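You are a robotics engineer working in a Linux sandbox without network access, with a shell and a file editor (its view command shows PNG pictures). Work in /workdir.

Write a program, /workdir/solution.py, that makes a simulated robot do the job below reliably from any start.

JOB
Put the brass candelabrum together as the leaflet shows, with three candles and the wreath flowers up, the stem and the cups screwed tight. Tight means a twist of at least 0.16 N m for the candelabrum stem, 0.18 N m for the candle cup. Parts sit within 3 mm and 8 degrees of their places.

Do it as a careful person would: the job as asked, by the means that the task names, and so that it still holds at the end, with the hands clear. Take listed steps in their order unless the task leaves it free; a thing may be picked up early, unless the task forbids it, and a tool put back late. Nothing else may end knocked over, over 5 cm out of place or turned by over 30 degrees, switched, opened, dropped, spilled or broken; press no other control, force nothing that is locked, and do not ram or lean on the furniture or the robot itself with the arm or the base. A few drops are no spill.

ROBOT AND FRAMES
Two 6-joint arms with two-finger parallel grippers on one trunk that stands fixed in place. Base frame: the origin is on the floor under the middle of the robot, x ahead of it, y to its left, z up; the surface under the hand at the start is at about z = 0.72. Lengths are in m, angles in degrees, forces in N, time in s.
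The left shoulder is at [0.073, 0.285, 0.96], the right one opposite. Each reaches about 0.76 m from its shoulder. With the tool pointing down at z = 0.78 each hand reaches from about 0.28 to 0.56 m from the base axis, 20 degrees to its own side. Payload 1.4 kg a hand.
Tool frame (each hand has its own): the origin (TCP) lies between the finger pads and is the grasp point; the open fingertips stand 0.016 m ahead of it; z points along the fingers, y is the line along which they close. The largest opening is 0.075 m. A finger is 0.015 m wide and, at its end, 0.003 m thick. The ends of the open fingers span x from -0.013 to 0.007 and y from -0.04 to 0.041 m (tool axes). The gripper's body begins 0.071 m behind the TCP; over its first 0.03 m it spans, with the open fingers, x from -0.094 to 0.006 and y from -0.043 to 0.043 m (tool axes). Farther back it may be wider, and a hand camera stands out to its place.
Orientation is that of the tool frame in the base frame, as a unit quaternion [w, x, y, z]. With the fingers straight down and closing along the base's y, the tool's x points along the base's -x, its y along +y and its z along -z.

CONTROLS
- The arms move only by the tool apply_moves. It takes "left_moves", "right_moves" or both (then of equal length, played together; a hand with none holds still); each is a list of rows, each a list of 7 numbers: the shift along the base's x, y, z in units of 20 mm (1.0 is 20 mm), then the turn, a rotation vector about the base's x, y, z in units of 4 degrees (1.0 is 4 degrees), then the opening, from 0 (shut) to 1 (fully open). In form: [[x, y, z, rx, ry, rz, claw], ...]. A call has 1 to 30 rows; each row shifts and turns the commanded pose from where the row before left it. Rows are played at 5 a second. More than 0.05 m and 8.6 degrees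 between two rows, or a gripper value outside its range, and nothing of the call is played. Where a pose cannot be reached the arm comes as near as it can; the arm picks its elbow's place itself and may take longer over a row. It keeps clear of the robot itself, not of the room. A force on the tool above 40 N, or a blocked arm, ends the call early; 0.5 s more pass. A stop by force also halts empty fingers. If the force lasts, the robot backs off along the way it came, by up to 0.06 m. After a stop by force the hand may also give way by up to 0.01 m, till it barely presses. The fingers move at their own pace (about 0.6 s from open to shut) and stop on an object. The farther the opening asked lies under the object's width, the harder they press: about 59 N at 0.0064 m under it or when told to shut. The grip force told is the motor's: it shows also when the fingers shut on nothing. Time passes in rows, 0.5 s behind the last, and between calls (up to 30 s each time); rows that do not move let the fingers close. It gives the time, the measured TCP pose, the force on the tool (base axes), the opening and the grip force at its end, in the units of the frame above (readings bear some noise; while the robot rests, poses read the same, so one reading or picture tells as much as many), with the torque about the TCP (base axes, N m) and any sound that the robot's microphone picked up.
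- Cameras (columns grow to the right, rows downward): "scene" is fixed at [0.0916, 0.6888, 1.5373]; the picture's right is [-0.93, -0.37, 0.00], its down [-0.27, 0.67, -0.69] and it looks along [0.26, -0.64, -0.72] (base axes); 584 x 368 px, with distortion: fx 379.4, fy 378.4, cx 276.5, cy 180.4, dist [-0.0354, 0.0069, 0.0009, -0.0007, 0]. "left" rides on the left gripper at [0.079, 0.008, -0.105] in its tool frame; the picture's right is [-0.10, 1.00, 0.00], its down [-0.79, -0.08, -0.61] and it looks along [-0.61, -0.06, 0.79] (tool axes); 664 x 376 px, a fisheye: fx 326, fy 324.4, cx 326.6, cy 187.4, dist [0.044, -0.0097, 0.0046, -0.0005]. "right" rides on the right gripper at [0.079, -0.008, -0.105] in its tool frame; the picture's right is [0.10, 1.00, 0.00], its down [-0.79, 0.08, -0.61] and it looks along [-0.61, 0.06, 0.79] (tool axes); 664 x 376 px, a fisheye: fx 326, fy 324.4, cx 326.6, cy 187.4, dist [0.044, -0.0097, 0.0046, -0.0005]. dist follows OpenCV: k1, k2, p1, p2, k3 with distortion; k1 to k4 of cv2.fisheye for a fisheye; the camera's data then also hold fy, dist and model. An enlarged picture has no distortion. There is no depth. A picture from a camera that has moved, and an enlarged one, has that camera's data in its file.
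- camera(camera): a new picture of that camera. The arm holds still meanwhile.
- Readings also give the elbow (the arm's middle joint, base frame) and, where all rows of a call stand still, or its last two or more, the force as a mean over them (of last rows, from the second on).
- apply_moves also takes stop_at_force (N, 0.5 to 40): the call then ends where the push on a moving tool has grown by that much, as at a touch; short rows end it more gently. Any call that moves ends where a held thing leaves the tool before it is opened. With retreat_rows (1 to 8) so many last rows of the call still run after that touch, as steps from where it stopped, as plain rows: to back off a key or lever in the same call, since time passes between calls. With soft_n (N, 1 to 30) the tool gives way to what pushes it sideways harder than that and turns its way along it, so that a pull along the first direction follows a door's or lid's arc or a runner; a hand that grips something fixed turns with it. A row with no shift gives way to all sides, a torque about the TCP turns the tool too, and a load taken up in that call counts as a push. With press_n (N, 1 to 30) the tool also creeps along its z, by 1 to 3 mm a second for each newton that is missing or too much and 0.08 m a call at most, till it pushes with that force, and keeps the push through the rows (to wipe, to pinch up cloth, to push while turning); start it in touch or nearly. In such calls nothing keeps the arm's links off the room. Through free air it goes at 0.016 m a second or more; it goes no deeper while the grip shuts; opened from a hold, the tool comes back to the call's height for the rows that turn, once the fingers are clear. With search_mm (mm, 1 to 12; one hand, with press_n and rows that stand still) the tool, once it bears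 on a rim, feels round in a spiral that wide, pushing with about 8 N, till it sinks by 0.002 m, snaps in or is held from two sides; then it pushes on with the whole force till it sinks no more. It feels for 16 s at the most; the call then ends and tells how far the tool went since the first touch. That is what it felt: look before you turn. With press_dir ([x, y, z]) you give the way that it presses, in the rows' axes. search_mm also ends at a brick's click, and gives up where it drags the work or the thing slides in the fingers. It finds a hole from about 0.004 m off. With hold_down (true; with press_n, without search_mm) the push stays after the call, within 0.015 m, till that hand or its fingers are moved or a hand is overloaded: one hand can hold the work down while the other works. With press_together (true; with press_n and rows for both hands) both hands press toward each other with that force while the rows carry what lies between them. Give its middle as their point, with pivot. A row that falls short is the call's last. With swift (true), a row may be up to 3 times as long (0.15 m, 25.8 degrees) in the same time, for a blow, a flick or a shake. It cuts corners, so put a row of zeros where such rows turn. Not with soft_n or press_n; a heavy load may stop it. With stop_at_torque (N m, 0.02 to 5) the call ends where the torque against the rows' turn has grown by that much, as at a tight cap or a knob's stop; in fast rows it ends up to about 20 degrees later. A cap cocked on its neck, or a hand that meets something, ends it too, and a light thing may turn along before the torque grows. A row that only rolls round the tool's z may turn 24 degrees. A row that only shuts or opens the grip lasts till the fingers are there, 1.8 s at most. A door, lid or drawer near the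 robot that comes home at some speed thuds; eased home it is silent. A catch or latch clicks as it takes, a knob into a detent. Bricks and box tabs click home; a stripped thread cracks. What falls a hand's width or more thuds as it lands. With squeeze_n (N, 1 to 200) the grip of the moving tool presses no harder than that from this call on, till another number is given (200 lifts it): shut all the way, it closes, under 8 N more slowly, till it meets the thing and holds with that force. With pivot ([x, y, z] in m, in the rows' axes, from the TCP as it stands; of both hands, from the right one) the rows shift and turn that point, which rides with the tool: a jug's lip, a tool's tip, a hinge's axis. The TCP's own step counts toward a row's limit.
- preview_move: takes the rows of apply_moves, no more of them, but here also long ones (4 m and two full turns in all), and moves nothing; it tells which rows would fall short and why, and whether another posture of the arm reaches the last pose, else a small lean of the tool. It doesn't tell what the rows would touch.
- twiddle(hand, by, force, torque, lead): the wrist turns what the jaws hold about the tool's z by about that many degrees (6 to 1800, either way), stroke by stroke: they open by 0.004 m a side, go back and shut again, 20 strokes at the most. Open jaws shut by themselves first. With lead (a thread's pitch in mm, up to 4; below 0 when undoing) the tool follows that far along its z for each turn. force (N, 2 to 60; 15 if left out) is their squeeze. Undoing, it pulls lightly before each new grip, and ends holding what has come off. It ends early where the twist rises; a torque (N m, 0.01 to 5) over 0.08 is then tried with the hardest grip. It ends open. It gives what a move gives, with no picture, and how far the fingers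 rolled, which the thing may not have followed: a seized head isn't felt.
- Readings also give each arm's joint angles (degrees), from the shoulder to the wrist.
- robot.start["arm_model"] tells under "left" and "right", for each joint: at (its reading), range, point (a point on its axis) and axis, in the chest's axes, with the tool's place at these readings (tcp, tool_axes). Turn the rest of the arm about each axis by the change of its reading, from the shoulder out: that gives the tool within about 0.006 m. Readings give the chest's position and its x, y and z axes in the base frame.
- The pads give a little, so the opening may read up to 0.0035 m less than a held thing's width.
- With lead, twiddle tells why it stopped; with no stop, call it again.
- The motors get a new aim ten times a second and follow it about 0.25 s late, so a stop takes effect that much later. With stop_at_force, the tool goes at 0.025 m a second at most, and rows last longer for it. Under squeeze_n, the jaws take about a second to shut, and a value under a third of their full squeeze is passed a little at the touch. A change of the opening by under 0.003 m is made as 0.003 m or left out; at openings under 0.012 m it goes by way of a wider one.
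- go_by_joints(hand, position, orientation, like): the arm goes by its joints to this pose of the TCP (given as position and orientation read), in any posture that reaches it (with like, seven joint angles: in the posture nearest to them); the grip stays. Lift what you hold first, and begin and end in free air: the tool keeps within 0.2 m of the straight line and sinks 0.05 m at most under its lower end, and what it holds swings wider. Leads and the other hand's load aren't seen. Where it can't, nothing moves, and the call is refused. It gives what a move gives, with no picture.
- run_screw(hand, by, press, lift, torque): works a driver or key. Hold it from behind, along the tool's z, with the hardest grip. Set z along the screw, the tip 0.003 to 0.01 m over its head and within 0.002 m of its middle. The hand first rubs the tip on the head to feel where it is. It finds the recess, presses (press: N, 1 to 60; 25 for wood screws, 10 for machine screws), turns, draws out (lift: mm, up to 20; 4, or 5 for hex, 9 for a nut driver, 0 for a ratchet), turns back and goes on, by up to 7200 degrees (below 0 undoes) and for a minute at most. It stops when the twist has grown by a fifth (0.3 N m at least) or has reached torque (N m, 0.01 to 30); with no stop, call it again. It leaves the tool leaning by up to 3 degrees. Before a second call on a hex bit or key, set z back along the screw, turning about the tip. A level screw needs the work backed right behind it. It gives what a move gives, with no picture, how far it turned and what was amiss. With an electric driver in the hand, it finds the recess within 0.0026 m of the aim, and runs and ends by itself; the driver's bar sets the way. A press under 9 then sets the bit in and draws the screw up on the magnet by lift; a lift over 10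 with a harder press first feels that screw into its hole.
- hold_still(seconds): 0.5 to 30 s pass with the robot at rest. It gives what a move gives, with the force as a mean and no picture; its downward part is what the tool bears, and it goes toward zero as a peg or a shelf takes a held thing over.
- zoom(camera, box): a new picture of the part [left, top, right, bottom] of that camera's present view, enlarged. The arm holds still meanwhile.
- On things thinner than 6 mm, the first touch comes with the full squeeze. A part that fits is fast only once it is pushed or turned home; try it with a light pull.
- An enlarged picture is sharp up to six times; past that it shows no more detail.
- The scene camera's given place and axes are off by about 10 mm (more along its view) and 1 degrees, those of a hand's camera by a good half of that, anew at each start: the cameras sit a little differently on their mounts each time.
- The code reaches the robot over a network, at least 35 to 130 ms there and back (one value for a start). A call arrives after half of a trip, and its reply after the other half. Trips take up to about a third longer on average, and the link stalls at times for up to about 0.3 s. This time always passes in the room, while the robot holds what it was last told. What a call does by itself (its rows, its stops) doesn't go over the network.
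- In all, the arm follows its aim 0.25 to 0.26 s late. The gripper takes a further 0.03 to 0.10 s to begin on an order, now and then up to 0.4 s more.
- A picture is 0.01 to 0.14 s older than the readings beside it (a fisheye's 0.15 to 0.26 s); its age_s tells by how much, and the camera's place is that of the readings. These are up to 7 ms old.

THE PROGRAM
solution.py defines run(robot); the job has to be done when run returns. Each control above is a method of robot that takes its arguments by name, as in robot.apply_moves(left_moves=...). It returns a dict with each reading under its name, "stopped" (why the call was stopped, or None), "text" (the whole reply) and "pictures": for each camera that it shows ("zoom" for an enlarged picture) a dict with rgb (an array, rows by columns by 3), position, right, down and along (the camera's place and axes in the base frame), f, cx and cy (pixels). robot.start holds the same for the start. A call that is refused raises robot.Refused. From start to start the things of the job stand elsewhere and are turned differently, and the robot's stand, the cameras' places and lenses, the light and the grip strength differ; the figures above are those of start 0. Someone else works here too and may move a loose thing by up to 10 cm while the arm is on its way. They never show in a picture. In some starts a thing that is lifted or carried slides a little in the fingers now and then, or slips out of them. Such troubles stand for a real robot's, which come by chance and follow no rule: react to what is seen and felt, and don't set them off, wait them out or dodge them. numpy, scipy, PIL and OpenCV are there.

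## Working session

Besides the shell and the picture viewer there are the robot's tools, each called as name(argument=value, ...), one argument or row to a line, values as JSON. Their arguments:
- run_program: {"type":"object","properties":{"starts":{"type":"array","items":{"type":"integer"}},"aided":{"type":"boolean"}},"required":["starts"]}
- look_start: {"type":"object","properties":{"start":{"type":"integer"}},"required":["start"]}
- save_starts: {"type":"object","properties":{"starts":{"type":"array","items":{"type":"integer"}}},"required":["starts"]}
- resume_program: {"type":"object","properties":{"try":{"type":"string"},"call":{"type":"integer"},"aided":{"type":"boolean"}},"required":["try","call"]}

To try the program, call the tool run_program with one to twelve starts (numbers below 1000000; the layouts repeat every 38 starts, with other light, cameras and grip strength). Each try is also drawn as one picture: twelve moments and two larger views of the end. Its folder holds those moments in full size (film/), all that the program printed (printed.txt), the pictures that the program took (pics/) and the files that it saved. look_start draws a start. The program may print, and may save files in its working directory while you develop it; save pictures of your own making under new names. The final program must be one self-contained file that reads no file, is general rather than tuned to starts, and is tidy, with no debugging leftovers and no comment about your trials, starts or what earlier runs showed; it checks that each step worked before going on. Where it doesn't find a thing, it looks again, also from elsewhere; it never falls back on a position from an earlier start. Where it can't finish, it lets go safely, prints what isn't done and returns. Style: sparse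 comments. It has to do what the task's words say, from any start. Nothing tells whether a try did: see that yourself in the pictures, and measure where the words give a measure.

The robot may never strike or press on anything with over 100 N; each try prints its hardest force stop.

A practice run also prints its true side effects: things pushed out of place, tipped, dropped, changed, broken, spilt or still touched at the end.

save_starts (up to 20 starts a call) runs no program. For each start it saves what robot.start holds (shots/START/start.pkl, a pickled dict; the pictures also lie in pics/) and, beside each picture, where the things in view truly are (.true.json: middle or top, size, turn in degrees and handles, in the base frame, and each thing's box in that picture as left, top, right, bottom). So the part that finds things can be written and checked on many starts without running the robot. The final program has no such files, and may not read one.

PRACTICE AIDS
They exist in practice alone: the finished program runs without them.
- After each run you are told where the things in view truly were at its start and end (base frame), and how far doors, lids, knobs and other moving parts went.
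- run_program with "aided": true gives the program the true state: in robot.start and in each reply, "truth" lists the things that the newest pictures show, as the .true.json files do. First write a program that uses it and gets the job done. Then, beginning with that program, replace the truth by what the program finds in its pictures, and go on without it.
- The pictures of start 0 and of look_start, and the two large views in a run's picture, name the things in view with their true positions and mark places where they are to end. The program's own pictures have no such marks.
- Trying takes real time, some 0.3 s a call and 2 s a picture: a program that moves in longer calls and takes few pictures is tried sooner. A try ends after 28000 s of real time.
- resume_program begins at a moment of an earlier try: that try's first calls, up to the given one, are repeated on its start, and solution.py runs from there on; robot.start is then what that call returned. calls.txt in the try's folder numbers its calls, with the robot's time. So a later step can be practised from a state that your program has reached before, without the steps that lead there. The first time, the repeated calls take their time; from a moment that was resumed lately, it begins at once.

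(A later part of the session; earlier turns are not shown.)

```bash
cd /workdir && wc -l src/*.py && cat src/f_hands.py
```

```text
   343 src/a_arm.py
   189 src/b_view.py
   306 src/c_parts.py
   208 src/d_plan.py
   245 src/e_find.py
   341 src/f_hands.py
   705 src/g_job.py
  2337 total


# ---------------------------------------------------------------- handling

Grip = collections.namedtuple("Grip", "height width force opening release")
GRIPS = {
    "foot": Grip(0.041, 0.008, 60, 0.028, 0.02), "stem": Grip(0.036, 0.029, 60, 0.044, 0.041),
    "wreath": Grip(0.01, 0.02, 8, 0.04, 0.028), "cross": Grip(0.013, 0.026, 60, 0.046, 0.038),
    "pan": Grip(0.012, 0.0515, 22, 0.068, 0.065), "cup": Grip(0.023, 0.028, 22, 0.043, 0.039),
    "candle": Grip(0.08, 0.022, 18, 0.04, 0.034), "branch": Grip(0.0, 0.009, 60, 0.021, 0.019),
}
WREATH_WALL = 0.046
TOPPLE = 28 * DEG  # a cup that stood on its head is let go at this slope and drops on its side
RUN_IN = 0.015
YAWS = np.arange(-180, 180, 10) * DEG
Plan = collections.namedtuple("Plan", "cost arm part hold rot goal")


def grip_of(part):
    return GRIPS["branch" if part.kind == "cross" and lies(part) else part.kind]


def grasps(part):
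    """Tool poses that grip a part across its axis, or a fallen cross arm by a branch, and what speaks against each."""
    grip = grip_of(part)
    options = [(part, grip.height, 0.0)]
    if part.kind == "cross" and lies(part):
        options = [(Part("branch", part.p + part.rot @ [s * 0.0365, 0, -0.013], part.rot @ turn(-Y * s * 15 * DEG), part.shape), 0.0, 0.0)
                   for s in (1, -1)]
    elif part.kind == "candle" and lies(part):
        options += [(part, 0.05, 0.6), (part, 0.096, 1.0), (part, 0.016, 1.5)]
    elif inverted(part):
        options = [(flipped(part), grip.height if part.kind == "pan" else part.height - grip.height, 0.0)]
    slant = 2.0 if inverted(part) and part.kind == "pan" else 0.0 if lies(part) else 0.3
    found = []
    for body, height, extra in options:
        floors = [max(TABLE, body.p[2] + {"pan": -0.001, "foot": 0.0265}.get(part.kind, -1))]
        underside = body.at(height)[2] - grip.width / 2 - 0.002
        if lies(part) and underside > TABLE + 0.002:
            floors.append(underside)
        for floor in floors:
            p, rot, against = grasps_at(body, height, floor, slant)
            found.append((p, rot, against + extra))
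    return [np.concatenate(a) for a in zip(*found)]


def grasps_at(part, height, floor, slant):
    """The grasps at one height along the part's axis that keep the fingertips above a floor."""
    frame = part.rot
    if part.kind != "cross" and part.axis[2] < 0.98:
        frame = np.c_[unit(Z - part.axis * part.axis[2]), unit(np.cross(part.axis, Z)), part.axis]
    spins = np.array([0, np.pi]) if part.kind == "cross" else YAWS
    tilts = np.arange(-150, 151, 5 if lies(part) or part.kind == "cross" else 10) * DEG
    spin, tilt = (a.ravel() for a in np.meshgrid(spins, tilts))
    rot = frame @ downward(spin, tilt)
    steep = (rot[:, 2, 2] < -np.cos(61 * DEG)) & (np.abs(rot[:, 2, 1]) < np.sin(36 * DEG))
    rot, tilt = rot[steep], tilt[steep]
    p = np.tile(part.at(height), (len(rot), 1))
    if part.kind == "wreath":
        p = np.vstack([p + s * WREATH_WALL * rot[:, :, 1] for s in (1, -1)])
        rot, tilt = np.vstack([rot @ turn(X * s * 14 * DEG) for s in (1, -1)]), np.r_[tilt, tilt]
        p = p - 0.007 * rot[:, :, 2]
    tips = hand_skin(GRIPS[part.kind].width + 0.006)
    lift = np.maximum(floor + 0.0005 - p[:, 2] - (rot[:, 2] @ tips[tips[:, 2] > 0, :3].T).min(1), 0)
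    roll = np.abs(rot[:, 2, 1])
    against = 2 * roll + 4 * roll ** 2 + 30 * lift + slant * np.abs(tilt)
    against[lift > (0.011 if part.kind == "branch" else 0.009)] = np.inf
    return p - rot[:, :, 2] * (lift / -rot[:, 2, 2])[:, None], rot, against


def hold_for(part, p, rot):
    """How a tool pose holds a part; a turned part is taken to face the hand with its x."""
    hold = part.within(p, rot)
    if part.kind not in ("cross", "wreath"):
        x = unit(np.cross(Y, hold.axis))
        x = -x if x[2] > 0 else x
        hold.rot = np.c_[x, np.cross(hold.axis, x), hold.axis]
    return hold


def tool_for(hold, p, rot):
    """The tool poses that bring a held part to the given poses."""
    tool = rot @ hold.rot.T
    return p - tool @ hold.p, tool


class Hands:
    """Both arms, with what is known of the things around them."""

    def __init__(self, robot):
        self.arms = left, right = Arm(robot, "left"), Arm(robot, "right")
        left.other, right.other = right, left
        self.parts, self.fixtures, self.clutter = [], [], []
        self.rng = np.random.default_rng(0)
        self.setbacks = 0

    def solids(self, arm, skip=(), other=None):
        parts = [solid for part in self.parts if part not in (*skip, arm.part) for solid in solids_of(part)]
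        return self.fixtures + self.clutter + parts + arm_solids(arm.other, other)

    def travel(self, arm, goal, rest=1):
        if np.abs(goal - arm.q).max() < 2 * DEG:
            return
        stops = route(arm, goal, self.solids(arm), hand_skin(arm.gap, arm.hold))
        if stops is None:
            raise Trouble(f"the {arm.hand} arm finds no clear way")
        pace = 0.6 if arm.part and arm.part.kind == "foot" else 1.0
        path = np.vstack([arm.sweep(b, a, pace) for a, b in zip([arm.q, *stops], stops)])
        stopped = arm.follow(path, rest=rest)
        if stopped:
            raise Trouble(f"the {arm.hand} arm was {stopped}")

    def park(self, arm):
        self.travel(arm, PARK, rest=0)

    def watch(self, arm, points, elevations, skip=(), prefer=None):
        """Brings a hand's camera to where it sees the points, if it can."""
        solids, skin = self.solids(arm), hand_skin(arm.gap, arm.hold)
        working = [solid._replace(centre=solid.centre + Z * rise) for solid in arm_solids(arm.other) for rise in (-0.04, 0.045)]
        q, along, cost = viewpoints(arm, points.mean(0), solids + working, skin, elevations, self.rng)
        if not len(q):
            return
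        p, rot = arm.chain.pose(q)
        cost = cost + 3 * (1 - in_sight(p + rot @ arm.eye, points, self.solids(arm, skip))) + 0.05 * norm(q - arm.q)
        for k in np.argsort(cost + (prefer(along) if prefer else 0))[:3]:
            if route(arm, q[k], solids, skin) is not None:
                log("  watch", arm.hand, np.round(along[k], 2), round(cost[k], 2))
                return self.travel(arm, q[k], rest=2)

    def nearer(self, part):
        return min(self.arms, key=lambda arm: norm(arm.chain.points[0] - part.p))

    def whim(self, rots):
        """A random liking for some turns of the hand, so that a grip that keeps failing gives way to another."""
        return 0.8 * max(self.setbacks - 1, 0) * (3 + (rots * turn(self.rng.normal(0, 2, 3))).sum((-1, -2)))

    def plan(self, part, p, rot, extra=0.0, rise=0.04):
        """The cheapest way to grip a part and bring it to one of the given poses, or None."""
        plans = []
        tool_p, tool_rot, against = grasps(part)
        against = against + self.whim(tool_rot)
        for arm in self.arms:
            cost = rate(arm, tool_p, tool_rot, self.solids(arm, other=PARK), hand_skin(grip_of(part).opening), against, most=1000)
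            holds = {}
            for k in np.argsort(cost)[:np.isfinite(cost).sum()]:
                hold = hold_for(part, tool_p[k], tool_rot[k])
                manner = *np.round(hold.axis * 30), round(hold.p[1] / 0.04), round(hold.p @ hold.axis / 0.015) * (part.kind == "candle")
                holds.setdefault(manner, (cost[k], hold, tool_rot[k]))
            if not holds:
                continue
            holds = list(holds.values())
            tools = [np.concatenate(a) for a in zip(*[tool_for(hold, p, rot) for _, hold, _ in holds])]
            before = np.concatenate([np.broadcast_to(c + extra, len(p)) for c, *_ in holds])
            cost = rate(arm, *tools, self.solids(arm, [part], PARK), hand_skin(grip_of(part).release), before, rise)
            k, j = divmod(cost.argmin(), len(p))
            if np.isfinite(cost.min()):
                plans.append(Plan(cost.min(), arm, part, *holds[k][1:], Part(part.kind, p[j], rot[j])))
        return min(plans, key=lambda plan: plan.cost, default=None)

    def grip_plan(self, part, more=(), skip=()):
        """The cheapest way to grip a part, wherever it is to go."""
        p, rot, against = grasps(part)
        skin = hand_skin(grip_of(part).opening)
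        cost = np.array([rate(arm, p, rot, [*self.solids(arm, skip, PARK), *more], skin, against + self.whim(rot)) for arm in self.arms])
        side, k = divmod(cost.argmin(), len(p))
        return Plan(cost[side, k], self.arms[side], part, hold_for(part, p[k], rot[k]), rot[k], None)

    def refine(self, arm, part):
        """Corrects the pose of a part that is at rest; one that is hidden or may have tipped is looked at from more sides."""
        radius = SIZES[part.kind] + 0.015
        near = [other for other in self.parts if other is not part and norm(other.p - part.p) < 0.2]
        views = [arm.zoom(part.middle, radius)]
        score, seen = best_pose(part, views, near)
        points = ring(part.middle + Z * 0.008, Z, radius / 2, 6)
        hidden = in_sight(views[0].p[None], points, self.solids(arm, [part]))[0] < 0.7
        if (hidden or score > 0.2) and score < (0.78 + inverted(seen) if part.kind in ("wreath", "pan", "cup") else 0.4):
            for _ in range(2):
                before = unit([part.middle - v.p for v in views])
                self.watch(arm, points, (45, 70) if part.kind == "wreath" else (30, 50), [part],
                           lambda along: 2 * (np.maximum(along @ before.T, 0) ** 2).sum(1))
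                views.append(arm.zoom(part.middle, radius))
            score, seen = best_pose(seen, views, near)
        keep(views, "refine")
        log("  refine", part.kind, len(views), round(score, 2), (seen.middle - part.middle) * 1e3, np.round(seen.axis, 2))
        if score < (0.4 if len(views) == 1 or part.kind == "cross" else 0.5):
            raise Lost(f"the {part.kind} is not where it was")
        part.p, part.rot = seen.p, seen.rot

    def pick(self, plan):
        """Grips and lifts a part; returns False if it lies so differently that a new plan is needed."""
        arm, part, hold = plan.arm, plan.part, plan.hold
        part.rot = plan.rot @ hold.rot
        self.park(arm.other)
        arm.grip(grip_of(part).opening)
        p, rot = tool_for(hold, part.p, part.rot)
        top = max(piece[:, 2].max() for piece in part.pieces())
        for rise in (np.clip(top + 0.026 - p[2], 0.04, 0.07), 0.04):
            q, room = arm.solve(p + Z * rise, rot)
            if room > DEG and clearance(arm, q, self.solids(arm), hand_skin(arm.gap)) > 0.002:
                break
        self.travel(arm, q, rest=2)
        before = part.copy()
        self.refine(arm, part)
        if norm(part.middle - before.middle) > 0.006 or angle(part.axis, before.axis) > 10 * DEG:
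            return False
        self.travel(arm, q, rest=2)
        p, rot = tool_for(hold, part.p, swing(before.axis, part.axis) @ before.rot if part.kind != "cross" else part.rot)
        aside = p + np.outer([0, -0.0015, 0.0015, -0.003, 0.003], rot[:, 1])
        free = clearance(arm, arm.solve(aside + Z * 0.005, rot)[0], self.solids(arm), hand_skin(arm.gap))
        p = aside[np.minimum(np.round(free, 4), 0.0005).argmax()]
        if arm.line(p, rot) is None:
            return False
        arm.origin = part.copy()
        self.seize(arm, part, grip_of(part), hold, p - Z * 0.004 * (part.kind == "pan" and inverted(part)), rot)
        arm.follow(arm.solve(p + np.outer([0.008, 0.016, 0.024, 0.032, 0.04], Z), np.tile(rot, (5, 1, 1)))[0], rest=1)
        if part.kind == "candle" and not lies(part):
            self.check_hold(arm)
        return True

    def push(self, plan):
        """Pushes a part along the table with shut fingers."""
        arm, part, rot = plan.arm, plan.part, plan.rot
        touch, end = (tool_for(plan.hold, at.p, at.rot)[0] for at in (part, plan.goal))
        start = touch - unit(end - touch) * RUN_IN
        self.park(arm.other)
        arm.grip(0, 20)
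        self.travel(arm, arm.solve(start + Z * 0.02, rot)[0])
        if arm.move(start, rot, step=0.008, rest=1) or arm.p[2] > start[2] + 0.007:
            raise Lost(f"the hand met something beside the {part.kind}")
        part.p = plan.goal.p
        arm.move(end, rot, step=0.004, rest=1, free=False, stop_at_force=25)
        arm.move(start + Z * 0.003, rot, step=0.008, free=False)
        self.withdraw(arm)

    def check_hold(self, arm):
        """Notes it if the held candle has slid down between the fingers."""
        candle = arm.part
        views = [arm.zoom(candle.at(0.03), 0.07)]
        keep(views, "hold")
        trials = [Part(candle.kind, candle.at(-slide), candle.rot) for slide in np.arange(0, 0.031, 0.006)]
        scores = np.array([fit([trial], views, [spread_of(0.0015, 0.003, 0.03, 1e-3)], loose=leeway([1e-5])).shares[0] for trial in trials])
        log("  hold", np.round(scores, 2), [round((candle.p - k.p)[2] * 1e3) for k in trials])
        if scores.max() > max(scores[0] + 0.06, 0.6):
            candle.p = candle.at((trials[scores.argmax()].p - candle.p) @ candle.axis)
            arm.hold = candle.within(*arm.pose)

    def seize(self, arm, part, grip, hold, p, rot):
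        """Moves the open hand to a pose, shuts it on a part and notes how that is held."""
        way = unit(p - arm.p)
        for limit in (0.009, 0.006, 0.005, 0.005):
            if arm.move(p, rot, step=0.012, rest=1) or (p - arm.p) @ way > limit + 0.003 * inverted(part):
                raise Lost(f"the hand met something on its way to the {part.kind}")
            log("pick", part.kind, arm.hand, (arm.p - p) * 1e3, "tilt", np.round(angle(hold.axis, -Z) / DEG), hold.p)
            if norm(arm.p - p) < 0.0025:
                break
        arm.grip(0, grip.force)
        arm.wait(3)
        log("  gap", arm.gap, arm.grip_force)
        if not -0.004 < arm.gap - grip.width < (0.011 if part.kind == "wreath" else 0.004):
            raise Lost(f"the fingers missed the {part.kind}")
        seen = part.within(*arm.pose)
        spin = swing(seen.axis, seen.axis * [1, 0, 1] + Y * (seen if part.kind == "wreath" else hold).axis[1])
        centre = seen.at(grip.height) * [1, 0, 1] + Y * hold.at(grip.height)[1]
        arm.part, arm.clamp, arm.hold = part, grip, Part(part.kind, centre - spin @ seen.axis * grip.height, spin @ seen.rot)

    def meeting(self, giver, taker, n=50000):
        """A hold for the taker, a posture for the giver that offers it, and the one that the taker sets out from."""
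        part, model = giver.part, Part(giver.part.kind, Z)
        p, rot, against = grasps(model)
        k = self.rng.choice(np.flatnonzero(np.isfinite(against) & (rot[:, 2, 2] < -0.9)), n)
        at = self.rng.uniform([0.26, -0.2, 0.92], [0.46, 0.2, 1.12], (n, 3))
        turned = swing(Z, self.rng.normal(Y * taker.side, 0.5, (n, 3))) @ turn(Z * self.rng.uniform(-np.pi, np.pi, (n, 1)))
        tool_p, tool_rot = at + np.einsum("nij,nj->ni", turned, p[k] - model.p), turned @ rot[k]
        give, give_room = giver.solve(*tool_for(giver.hold, at, turned))
        take, take_room = taker.solve(np.array([tool_p, tool_p - 0.05 * tool_rot[:, :, 2]]), tool_rot)
        usable = np.flatnonzero(np.minimum(give_room, take_room.min(0)) > 6 * DEG)
        cost = strain(give, give_room) + strain(take, take_room).max(0) + 3 * against[k]
        choices = []
        for j in usable[np.argsort(cost[usable])][:600]:
            free = clearance(taker, take[:, j], self.solids(taker, [part], give[j]), hand_skin(GRIPS[part.kind].opening))
            if free[0] > -0.008 and free[1] > 0.008 and clearance(giver, give[j], self.solids(giver), hand_skin(giver.gap, giver.hold)) > 0.02:
                choices.append((cost[j] - 200 * min(free[0], 0.002), j))
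        log("  meeting", len(usable), len(choices), min(choices, default=0))
        if not choices:
            raise Trouble(f"the {part.kind} can't be passed from hand to hand")
        j = min(choices)[1]
        return model.within(p[k[j]], rot[k[j]]), give[j], take[1, j]

    def hand_over(self, giver):
        """Passes the held part to the other hand, which takes it from its upper side; returns that arm."""
        part, taker = giver.part, giver.other
        hold, give, take = self.meeting(giver, taker)
        self.travel(giver, give, rest=2)
        taker.grip(GRIPS[part.kind].opening)
        self.travel(taker, take, rest=2)
        views = [arm.zoom(part.middle, SIZES[part.kind] + 0.015) for arm in (taker, giver)]
        keep(views, "over")
        if seek([part], views, [spread_of(0.003, 0.003, 0.08, 0.08)], loose=leeway([1e-5, 0.002])).shares[0] < 0.35:
            raise Lost(f"the {part.kind} is not to be seen in the hand")
        log("  over", (part.within(*giver.pose).p - giver.hold.p) * 1e3, part.within(*giver.pose).axis)
        self.seize(taker, part, GRIPS[part.kind], hold, *tool_for(hold, part.p, part.rot))
        taker.origin = giver.origin
        self.let_go(giver)
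        taker.wait()
        return taker

    def bring(self, arm, goal, rise):
        """Carries the held part to above its goal."""
        q, room = arm.solve(*tool_for(arm.hold, goal.p + Z * rise, goal.rot))
        if room < -DEG:
            raise Trouble(f"the {arm.hand} arm can't bring the {goal.kind} to its place")
        self.travel(arm, q)

    def let_go(self, arm):
        part, arm.part, arm.hold = arm.part, None, None
        arm.follow(arm.q, free=False)
        arm.grip(max(arm.clamp.release, arm.gap + 0.008))
        self.withdraw(arm)

    def withdraw(self, arm):
        """Takes the hand up and away from what is near its fingers."""
        p, rot = arm.pose
        ways = []
        for way, far in itertools.product((Z, unit(Z - rot[:, 2]), -rot[:, 2]), (0.045, 0.025)):
            path = arm.line(p + way * far, rot, 0.012)
            if path is not None:
                free = np.minimum(clearance(arm, path, self.solids(arm), hand_skin(arm.gap, arm.hold)), 0.012)
                ways.append((-free.mean() - 0.1 * far, len(ways), path))
        if ways:
            arm.follow(min(ways)[2], rest=1)

    def set_down(self, arm, goal):
        part = arm.part
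        self.bring(arm, goal, 0.035)
        arm.move(*tool_for(arm.hold, goal.p + Z * 0.006, goal.rot), step=0.01)
        arm.move(*tool_for(arm.hold, goal.p - Z * 0.002, goal.rot), step=0.004, rest=1, free=False)
        rest = Part(part.kind, [*part.p[:2], goal.p[2]], swing(part.axis, goal.axis) @ part.rot)
        self.let_go(arm)
        part.p, part.rot = rest.p, rest.rot
        if part.kind == "cup" and abs(goal.axis[2] + np.sin(TOPPLE)) < 0.01:
            part.p[2], part.rot = TABLE + POSES["cup", True][0], part.rot @ turn(Y * TOPPLE)
```

```bash
cd /workdir && sed -n 1,420p src/g_job.py
```

```text
# ---------------------------------------------------------------- the job

STEPS = [("foot", 0), ("stem", 0), ("wreath", 0), ("cross", 0), ("pan", 1), ("pan", -1), ("pan", 0),
         ("cup", 0), ("cup", 1), ("cup", -1), ("candle", 1), ("candle", -1), ("candle", 0)]
HEIGHTS = {"stem": 0.024, "wreath": 0.006, "cross": 0.097, "pan": 0.117, "cup": 0.12, "candle": 0.134}
THREEFOLD = ("pan", "cup", "candle")
SLIDE = {"stem": 0.008, "wreath": 0.008, "cross": 0.031, "pan": 0.009, "cup": 0.004, "candle": 0.022}
SHORT = {"stem": 0.004, "wreath": 0.004, "cross": 0.0, "pan": 0.002, "cup": 0.004, "candle": 0.0}
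KNOBS = {"stem": (0.076, 0.026), "cup": (0.034, 0.0296)}
PITCH = 0.00125
RUN_UP = 900 * DEG


def seat(kind, stud):
    """Where a part belongs: in the frame of the foot or, on an outer stud, in that of the cross arm."""
    return X * SPAN * stud + Z * (HEIGHTS[kind] - 0.121 * abs(stud))


def upright(rot):
    return swing(rot[:, 2], Z) @ rot


class Job(Hands):
    def __init__(self, robot):
        super().__init__(robot)
        self.foot = self.site = self.hidden = self.table = None
        self.mounted, self.done, self.stale = {}, set(), False
        self.turned = collections.defaultdict(float)

    @property
    def step(self):
        return next((step for step in STEPS if step not in self.done), None)

    # -- the room

    def outlooks(self, scatter):
        return np.clip(SURVEY + self.rng.normal(0, scatter, SURVEY.shape), LOW + 2 * DEG, HIGH - 2 * DEG)

    def explore(self):
        """Calibrates the arms and finds the things on the table."""
        for arm in self.arms:
            arm.follow(arm.sweep(PARK))
        arms = {arm.hand: arm for arm in self.arms}
        seen = {arm.hand: survey(arm, self.outlooks(min(self.setbacks, 1) * DEG)) for arm in self.arms}
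        self.hidden = {hand: own_fingers(views) for hand, views in seen.items()}
        views = seen["left"] + seen["right"]
        points, *doubt = calibrate(arms, views, self.hidden)
        self.fixtures = [leaflet(points)]
        scan = Scan(views, self.hidden, doubt=0.002)
        recalibrate(arms, views, [part for part in scan.parts(COUNTS) if part.kind not in ("wreath", "pan") and not scan.propped(part)], *doubt)
        keep(views, "survey")
        self.take_in(Scan(views, self.hidden))

    def take_in(self, scan, perched=None):
        known = [part for part in self.parts if part in (self.foot, perched, *self.mounted.values())]
        wanted = {kind: n - sum(part.kind == kind for part in known) for kind, n in COUNTS.items()}
        self.parts = known + scan.parts(wanted, known, [solid for solid in self.fixtures if solid.round])
        self.foot = next((part for part in self.parts if part.kind == "foot"), None)
        self.clutter = scan.clutter(self.parts)
        holders = scan.holders([part for part in self.parts if part not in known])
        self.fixtures += [new for new in holders if distance(np.r_[new.centre[:2], TABLE + 0.004], self.fixtures) > 0]
        if self.table is None:
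            self.table = scan.table()
            self.fixtures += surroundings(self.table)
        for part in filter(inverted, self.parts):
            with contextlib.suppress(Trouble):
                self.park(self.nearer(part).other)
                self.watch(self.nearer(part), ring(part.middle + Z * 0.008, Z, 0.02, 6), (30, 50), [part])
                self.refine(self.nearer(part), part)
        log("scene", [(part.kind, np.round(part.middle, 3).tolist(), round(angle(part.axis, Z) / DEG)) for part in self.parts], self.table.p)

    def look_again(self):
        """Looks over the table from new places, and finds the candelabrum and the loose parts anew."""
        views = []
        for arm in self.arms:
            if arm.part:
                self.park(arm)
        for arm in (arm for arm in self.arms if not arm.part):
            self.park(arm.other)
            arm.grip(OPENING)
            for q in self.outlooks(3 * DEG):
                solids, skin = self.solids(arm), hand_skin(OPENING)
                if clearance(arm, q, solids, skin) > 0.02 and arm.chain.pose(q)[0][2] > TABLE + 0.13 and route(arm, q, solids, skin) is not None:
                    self.travel(arm, q, rest=2)
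                    views.append(arm.look())
            self.park(arm)
        keep(views, "again")
        if len(views) < 4:
            raise Trouble("the hands find no places to look from")
        if self.foot and all(arm.part is not self.foot for arm in self.arms):
            self.find_candelabrum(Scan(views, self.hidden))
        if all(arm.part is None for arm in self.arms):
            perched = self.perched(*self.step) if self.done and self.step else None
            screens = [piece for part in self.mounted.values() if part.kind != "wreath" for piece in part.pieces()]
            self.take_in(Scan(views, self.hidden, screens), perched)

    def perched(self, kind, stud):
        """The part that was last known over this seat, if it has stayed there; it counts as put on if it sits."""
        place = self.place_of(kind, stud)
        for part in [part for part in self.loose(kind) if norm((part.p - place)[:2]) < 0.07 and part.p[2] > place[2] - 0.02]:
            part.p, part.rot = place, upright(part.rot)
            with contextlib.suppress(Lost):
                if self.sits(self.viewer(part, stud), part, stud):
                    self.mounted[kind, stud] = part
                return part
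        return None

    def loose(self, kind):
        return [part for part in self.parts if part.kind == kind and part not in self.mounted.values()]

    def find_candelabrum(self, scan):
        guesses = sorted([*scan.guesses("foot", False), *scan.guesses("wreath", False)], key=lambda pair: -pair[0])
        spins = sorted(YAWS[9:27], key=abs) if self.cross else [0.0]
        others = [part for part in self.mounted.values() if part.kind == "wreath"]
        home, best = self.built(), (0.3, None)
        for p, spin in itertools.product([self.foot.p] + [guess.p for _, guess in guesses[:3]], spins):
            self.stand(np.r_[p[:2], TABLE], np.eye(3), turn(Z * spin) @ upright(home[-1].rot))
            built = self.built()
            score = fit(built, scan.nearest(built[0]), [self.steadiness(0.006, 0.1)], others, 0.008, 7).shares.mean()
            if score > best[0]:
                best = score, built
            if score > 0.6:
                break
        log("candelabrum", round(best[0], 2), best[1] and (best[1][0].p - home[0].p) * 1e3)
        built = best[1] or home
        self.stand(built[0].p, built[0].rot, built[-1].rot)
        self.site = Part("foot", self.foot.p)
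        if best[1] is None:
            raise Lost("the candelabrum is not to be seen")

    # -- the candelabrum

    @property
    def cross(self):
        return self.mounted.get(("cross", 0))

    def base(self, stud):
        return self.cross if stud else self.foot

    def place_of(self, kind, stud=0):
        return self.base(stud).p + self.base(stud).rot @ seat(kind, stud)

    def mouth(self, kind, stud):
        """Where a part first meets its stud or cup."""
        return self.place_of(kind, stud) + self.base(stud).axis * (SLIDE[kind] + SHORT[kind])

    def stand(self, p, rot, cross_rot=None):
        """Notes the pose of the foot and the turn of the cross arm; what is on them follows."""
        self.foot.p, self.foot.rot = p, rot
        for (kind, stud), part in self.mounted.items():
            part.p = self.place_of(kind, stud)
            part.rot = self.base(stud).rot if kind != "cross" else part.rot if cross_rot is None else cross_rot

    def built(self, without=None):
        """The foot and, once it is on, the cross arm, each as one part with the brass and wax that it bears."""
        shapes = {self.foot: [*SHAPES["foot"]], self.cross: [*SHAPES["cross"]]}
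        for (kind, stud), part in self.mounted.items():
            if kind not in ("wreath", "cross") and part is not without:
                shapes[self.base(stud)] += [piece + seat(kind, stud) for piece in SHAPES[kind]]
        return [Part(base.kind, base.p, base.rot, shape) for base, shape in shapes.items() if base]

    def steadiness(self, shift, spin):
        """The covariance of the built parts; the cross arm rocks on the stem until the middle cup is tight."""
        trunk, *crown = self.built()
        spread = spread_of(shift, min(shift, 0.002), 0.005, 1e-3)
        if not crown:
            return spread
        link = np.eye(12)
        link[6:, :6], link[6:9, 3:6] = np.eye(6), -skew(crown[0].middle - trunk.middle)
        return link @ linalg.block_diag(spread, spread_of(4e-4, 3e-4, 0.01 if ("cup", 0) in self.done else 0.035, spin)) @ link.T

    def free_candle(self, part):
        """Such a candle is looked at whole, as only its tip shows how deep it sits."""
        return part.kind == "candle" and all(arm.part is not part for arm in self.arms)

    def close_up(self, arm, part):
        if part.kind == "wreath":
            return arm.zoom(part.middle, SIZES["wreath"] + 0.015)
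        if self.free_candle(part):
            return arm.zoom(part.at(0.042), 0.09)
        return arm.zoom(part.at(min(part.height / 4, 0.02)) + (self.foot.p - part.p) * [0.2, 0.2, 0], max(SIZES[part.kind] + 0.005, 0.06))

    def measure(self, arm, part, stud, views=None, doubt=1.0):
        """Finds the candelabrum and a part near it in close-ups; returns the covariance of their offset."""
        views = views or [self.close_up(hand, part) for hand in self.arms]
        keep(views, part.kind)
        loose = leeway([1e-5 if v.hand == arm.hand else 1.3e-3 for v in views])
        wreath, held = part.kind == "wreath", arm.part is part
        built, seen = self.built(part), part.copy()
        brass = (self.foot, *self.mounted.values(), part)
        others = [other for other in self.parts if other not in brass or other.kind == "wreath"]
        spreads = [spread_of(0.003, 0.003, 0.05, 0.1 if part.kind == "cross" else 1e-3), self.steadiness(0.002 * doubt, 0.05)]
        if wreath:
            match = seek(built, views, spreads[1:], others, loose)
            for v in views:
                v.p, v.rot = v.fitted
            flowers = fit_flowers(seen, views, spread_of(0.004, 0.002, 0.04, 1) if held else spread_of(0.005, 0.001, 0.01, 1))
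            shares, offset = [flowers / 8, *match.shares], np.zeros((3, 3))
        else:
            if held:
                tool = linalg.block_diag(arm.rot, arm.rot)
                spreads[0] = tool * np.square([3e-3 * doubt, 4e-4, 3e-3 * doubt, 0.015, 0.08, 0.015]) @ tool.T
            match = seek([seen, *built], views, spreads, others, loose, [0, len(built)])
            base, effect = built[abs(stud)], np.zeros((3, len(match.covariance)))
            effect[:, :6] = np.c_[np.eye(3), -skew(seen.p - seen.middle)]
            effect[:, 6 + 6 * abs(stud):][:, :6] = -np.c_[np.eye(3), -skew(seen.p - base.middle)]
            shares, offset = match.shares, effect @ match.covariance @ effect.T
        log("  measure", part.kind, len(views), np.round(shares, 2), round(match.surprise, 1), "sd", np.round(np.sqrt(np.diag(offset)) * 1e3, 1), "hold", np.round((seen.middle - part.middle) @ arm.rot * 1e3, 1), np.round(turn_of(swing(part.axis, seen.axis)) @ arm.rot / DEG, 1), "base", np.round((built[0].at(0.1) - self.foot.at(0.1)) * 1e3, 1), self.cross and np.round(turn_of(self.cross.rot.T @ built[-1].rot) / DEG, 1))
        if max(shares[1:]) < 0.4:
            raise Lost("the candelabrum is not where it was")
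        self.stand(built[0].p, built[0].rot, built[-1].rot)
        if stud:
            self.stand(self.foot.p + built[1].p - self.cross.p, self.foot.rot)
        if shares[0] < 0.35:
            return np.eye(3)
        part.p, part.rot = seen.p, seen.rot
        if held:
            arm.hold = seen.within(*arm.pose)
        return offset

    def second_view(self, arm, part, stud, weak):
        """Sets the other hand's camera to look at a seat, across the direction that is least known."""
        skip = [self.foot, part] + [other for key, other in self.mounted.items() if key[1] == stud or key[0] == "cross"]
        if part.kind == "wreath":
            return self.watch(arm.other, self.place_of("wreath") + FLOWERS, (46, 62), skip[:2])
        heights = (0.004, 0.07, 0.09) if self.free_candle(part) else (-0.012, 0.004, 0.016)
        points = np.vstack([ring(self.mouth(part.kind, stud) + Z * h, Z, 0.016, 4) for h in heights])
        row = (self.cross or part).rot[:, 0] * (part.kind != "stem")
        before = unit(part.p - arm.other.camera()[0])

        def awkward(along):
            same = np.maximum(along @ before, 0) ** 16
            return 3 * (along @ weak) ** 2 + 0.7 * (1 - np.abs(along @ arm.rot[:, 1])) - 1.5 * along[:, 2] + 2 * (along @ row) ** 6 + 2 * same

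        self.watch(arm.other, points, (10, 50), skip, awkward)

    def locate(self, arm, part, stud, within=0.0006):
        """Looks from more and more places, till it is known well enough where a part is against its seat."""
        self.stand(self.site.p, self.site.rot)
        views, weak = [self.close_up(arm, part)], unit(part.p - arm.camera()[0])
        matters = [1, 1, 0.3 if part.kind == "candle" and part is arm.part else 1]
        for _ in range(3):
            self.second_view(arm, part, stud, weak)
            views.append(self.close_up(arm.other, part))
            variances, ways = np.linalg.eigh(self.measure(arm, part, stud, views) * np.outer(matters, matters))
            if variances[-1] < within ** 2:
                self.site.p = np.r_[(self.site.p + self.foot.at(0.1 if self.mounted else 0))[:2] / 2, (self.site.p + self.foot.p)[2] / 2]
                break
            weak = ways[:, -1] if variances[-1] < 1 else weak
        if variances[-1] > 0.003 ** 2:
            raise Lost(f"the {part.kind} is not to be seen at its place")
        return views

    def viewer(self, part, stud):
        """Sets the nearer hand to look at a seat, and returns it."""
        arm = self.nearer(part)
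        self.second_view(arm.other, part, stud, np.zeros(3))
        return arm

    def sits(self, arm, part, stud, views=None):
        """Whether a part that has been let go is seen in its place, or on its thread."""
        def home():
            off = part.p - self.place_of(part.kind, stud)
            log("  sits", part.kind, off * 1e3, round(angle(part.axis, Z) / DEG, 1))
            return (norm(off[:2]) < (0.002 if part.kind == "wreath" else 0.003) and off[2] < (0.006 if part.kind in KNOBS else 0.003)
                    and angle(part.axis, self.base(stud).axis) < 7 * DEG)

        if np.trace(self.measure(arm, part, stud, views)) < 0.001 ** 2 and home():
            return True
        self.locate(arm, part, stud, 0.0008)
        return home()

    def confirm(self, arm, kind, stud, views=None):
        """Checks that a part is still in its place; if not, its step is to be done again."""
        part = self.mounted.pop((kind, stud))
        self.done.remove((kind, stud))
        if not self.sits(arm, part, stud, views):
            raise Lost(f"the {kind} has left its place")
        self.mounted[kind, stud] = part
        self.done.add((kind, stud))

    # -- where to build

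    def inward(self, p):
        """How far points lie from the table's near and right edges."""
        return (p - self.table.p) @ self.table.rot[:, :2]

    def spots(self, part, radius):
        """Free places on the table, with how free each is."""
        xs, ys = np.arange(radius + 0.015, DEPTH - radius, 0.01), np.arange(radius + 0.04, 0.85, 0.01)
        grid = self.table.p + np.stack(np.meshgrid(xs, ys, 0), -1).reshape(-1, 3) @ self.table.rot.T
        solids = self.fixtures + self.clutter + [s for other in self.parts if other is not part for s in solids_of(other)]
        room = np.minimum(distance(grid + Z * 0.004, solids, radius + 0.04), distance(grid + Z * 0.03, solids, radius + 0.04))
        return grid[room > radius], room[room > radius] - radius

    def stud_cost(self, p):
        """How ill places suit a stud: for reach, and for what stands or lies around them."""
        small = [part for part in self.parts if part.kind in THREEFOLD]
        reach = np.array([norm((p - arm.chain.points[0])[..., :2]) for arm in self.arms])
        supplier = int(sum(part.p[1] for part in small) < 0)
        cost = np.maximum(reach.min(0) / 0.04 - 10.5, 0) ** 2 + np.maximum(reach[supplier] / 0.08 - 5.5, 0) ** 2
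        cost += np.maximum(8 - p[..., 0] / 0.04, 0) ** 2 + np.maximum(3 - (DEPTH - self.inward(p)[..., 0]) / 0.04, 0) ** 2
        for part in small:
            cost += np.maximum((3.4 if part.kind == "candle" else 2.4) - norm((p - part.middle)[..., :2]) / 0.04, 0) ** 2 / 2
        return cost

    def cross_cost(self, p):
        return sum(self.stud_cost(p[..., None, :] + s * SPAN * heading(YAWS)) for s in (1, -1))

    def set_foot(self):
        """Moves the foot to where it stands level and both hands can work on it, unless it is there."""
        foot, moved = self.foot, False
        for _ in range(6):
            arm = next((arm for arm in self.arms if arm.part), None)
            uneven = not arm and (foot.p[2] > TABLE + 0.0045 or angle(foot.axis, Z) > 1.4 * DEG)
            spots, free = self.spots(None if uneven else foot, SIZES["foot"] + 0.008)
            spots, free = np.vstack([foot.p, spots]), np.r_[0.01, free]
            reach = np.max([norm((spots - hand.chain.points[0])[:, :2]) for hand in self.arms], 0)
            cost = 2 * self.stud_cost(spots) + self.cross_cost(spots).min(1)
            cost += np.maximum(reach / 0.04 - 11, 0) ** 2 + np.maximum(1 - free / 0.025, 0)
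            best = 1 + np.argsort(cost[1:])[:30]
            log("spot", uneven, np.round(spots[0], 3), round(cost[0], 1), np.round(spots[best[:1]], 3), cost[best[:1]])
            if not arm and not uneven and (moved or cost[0] < cost.min() + 1.5):
                return
            goals = spots[best].repeat(12, 0), np.tile(turn(np.outer(YAWS[::3], Z)), (len(best), 1, 1)), cost[best].repeat(12), 0.04
            if not arm:
                plan = self.plan(foot, *goals)
                if plan is None:
                    return
                if not self.pick(plan):
                    continue
                arm = plan.arm
            self.set_down(arm, self.goal_for(arm, *goals))
            self.refine(arm, foot)
            moved, self.stale = True, self.stale or uneven
        raise Trouble("the foot could not be picked up")

    # -- fetching

    def goals(self, kind, stud):
        """The poses in which a part may be brought to its seat, their extra costs and the height it comes from."""
        rot = turn(np.outer(YAWS, Z))
        p = np.tile(self.place_of(kind, stud) + Z * SHORT[kind], (len(rot), 1))
        return p, rot, self.cross_cost(self.foot.p) if kind == "cross" else 0.0, 0.135 if kind == "wreath" else 0.02 + SLIDE[kind]

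    def goal_for(self, arm, p, rot, extra, rise):
        """The best of the poses for the part as it is held; if there is none, the part is put back."""
        kind = arm.part.kind
        cost = rate(arm, *tool_for(arm.hold, p, rot), self.solids(arm, other=PARK), hand_skin(arm.clamp.release) - [0, 0, 0, 0.002], extra, rise)
        if not np.isfinite(cost.min()):
            self.put_aside(arm)
            raise Trouble(f"the {kind} can't be brought to its place as it is held")
        return Part(kind, p[cost.argmin()], rot[cost.argmin()])

    def rests(self, part, flat, n=500):
        """Random poses of a part at rest on free places of the table, and how cramped or near the edge each is."""
        spots, free = self.spots(part, SIZES[part.kind] + 0.008)
        if not len(spots):
            raise Trouble(f"there is no room for the {part.kind}")
        at = self.rng.integers(len(spots), size=n)
        rots = turn(np.outer(self.rng.uniform(-np.pi, np.pi, n), Z)) @ (lying(0) if flat else np.eye(3))
        places = spots[at] + flat * (Z * POSES[part.kind, flat][0] - rots[:, :, 2] * part.height / 2)
        return places, rots, 0.5 * np.maximum(1 - free[at] / 0.03, 0) ** 2 + np.maximum(1 - self.inward(spots[at]).min(1) / 0.12, 0) ** 2

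    def put_aside(self, arm):
        """Lays the held part back where it came from, or else on a free place of the table."""
        part, origin = arm.part, arm.origin
        choices = [(origin.p[None], origin.rot[None], [9 if part.kind == "candle" or origin.p[2] > TABLE + 0.03 else -2])]
        choices += [self.rests(part, flat, 1500) for kind, flat in POSES if kind == part.kind != "cross"]
        places, rots, extra = (np.concatenate(a) for a in zip(*choices))
        k = rate(arm, *tool_for(arm.hold, places, rots), self.solids(arm, other=PARK), hand_skin(arm.clamp.opening), extra).argmin()
        self.park(arm.other)
        self.withdraw(arm)
        self.set_down(arm, Part(part.kind, places[k], rots[k]))

    def restage(self, part, p, rot, extra, rise, more=()):
        """A plan to lay a part down where it can be gripped so as to bring it to one of the poses."""
        flat = (part.kind, True) in POSES and part.axis[2] < 0.5
        model = Part(part.kind, Z * (TABLE + flat * POSES[part.kind, flat][0]), lying(0) if flat else np.eye(3))
        tool_p, tool_rot, against = grasps(model)
        closing = tool_rot[:, :, 1]
        usable = np.flatnonzero((against < 1) & (np.abs(closing[:, 0]) < 0.01) & (flat | (closing[:, 1] > 0)) & (np.abs(closing[:, 2]) < 0.3))
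        skin = hand_skin(GRIPS[part.kind].opening)
        found = []
        for arm, k in itertools.product(self.arms, usable):
            hold, solids = model.within(tool_p[k], tool_rot[k]), self.solids(arm, [part], PARK)
            after = against[k] + rate(arm, *tool_for(hold, p, rot), solids, skin, extra, rise).min()
            if np.isfinite(after):
                places, rots, cramped = self.rests(part, flat)
                wide = skin + [0, 0, 0, 0.003] * (skin[:, 3:] > 0.0025)
                cost = rate(arm, *tool_for(hold, places, rots), [*solids, *more], wide, after + cramped, most=60)
                found += [(cost[j], places[j], rots[j]) for j in np.flatnonzero(np.isfinite(cost))]
        if not found:
            return None
        found.sort(key=lambda choice: choice[0])
        cost, places, rots = (np.array(a) for a in zip(*found[:250], *found[250::len(found) // 400 + 1]))
        if flat and inverted(part):
            places, rots = places + Z * 0.0156, rots @ turn(-Y * TOPPLE)
        return self.plan(part, places, rots, 1.5 * cost)

    def make_room(self):
        """Moves the small parts that would be hard to get at once the cross arm is on."""
        crown = drum(self.foot.at(0.06), self.foot.at(0.135), SPAN + 0.027)
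        for part in [part for part in self.parts if part.kind in ("pan", "cup") and norm((part.p - self.foot.p)[:2]) < 0.25]:
            if self.grip_plan(part, [crown]).cost > min(self.grip_plan(part).cost + 1.5, 9):
                plan = self.restage(part, *self.goals(part.kind, 0), [crown])
                log("room", part.kind, part.p, plan and plan.goal.p)
                if plan and self.pick(plan):
                    self.set_down(plan.arm, plan.goal)

    def push_plan(self, part):
        """The cheapest way to push a part that no grip fits to where one does, or None."""
        leans = np.arange(-45, 46, 15) * DEG
        rot, skin = downward(*(a.ravel() for a in np.meshgrid(YAWS, leans, leans))), hand_skin(0)
        tips = skin[skin[:, 3] < 0.0025, :3] @ np.swapaxes(rot, 1, 2)
        height = TABLE + 0.004 - tips[..., 2].min(1)
        outline = np.vstack([np.linspace(*np.split(piece, 2), 9).reshape(-1, 3) for piece in part.pieces()])
        around = self.solids(self.arms[0], [part], PARK)
```

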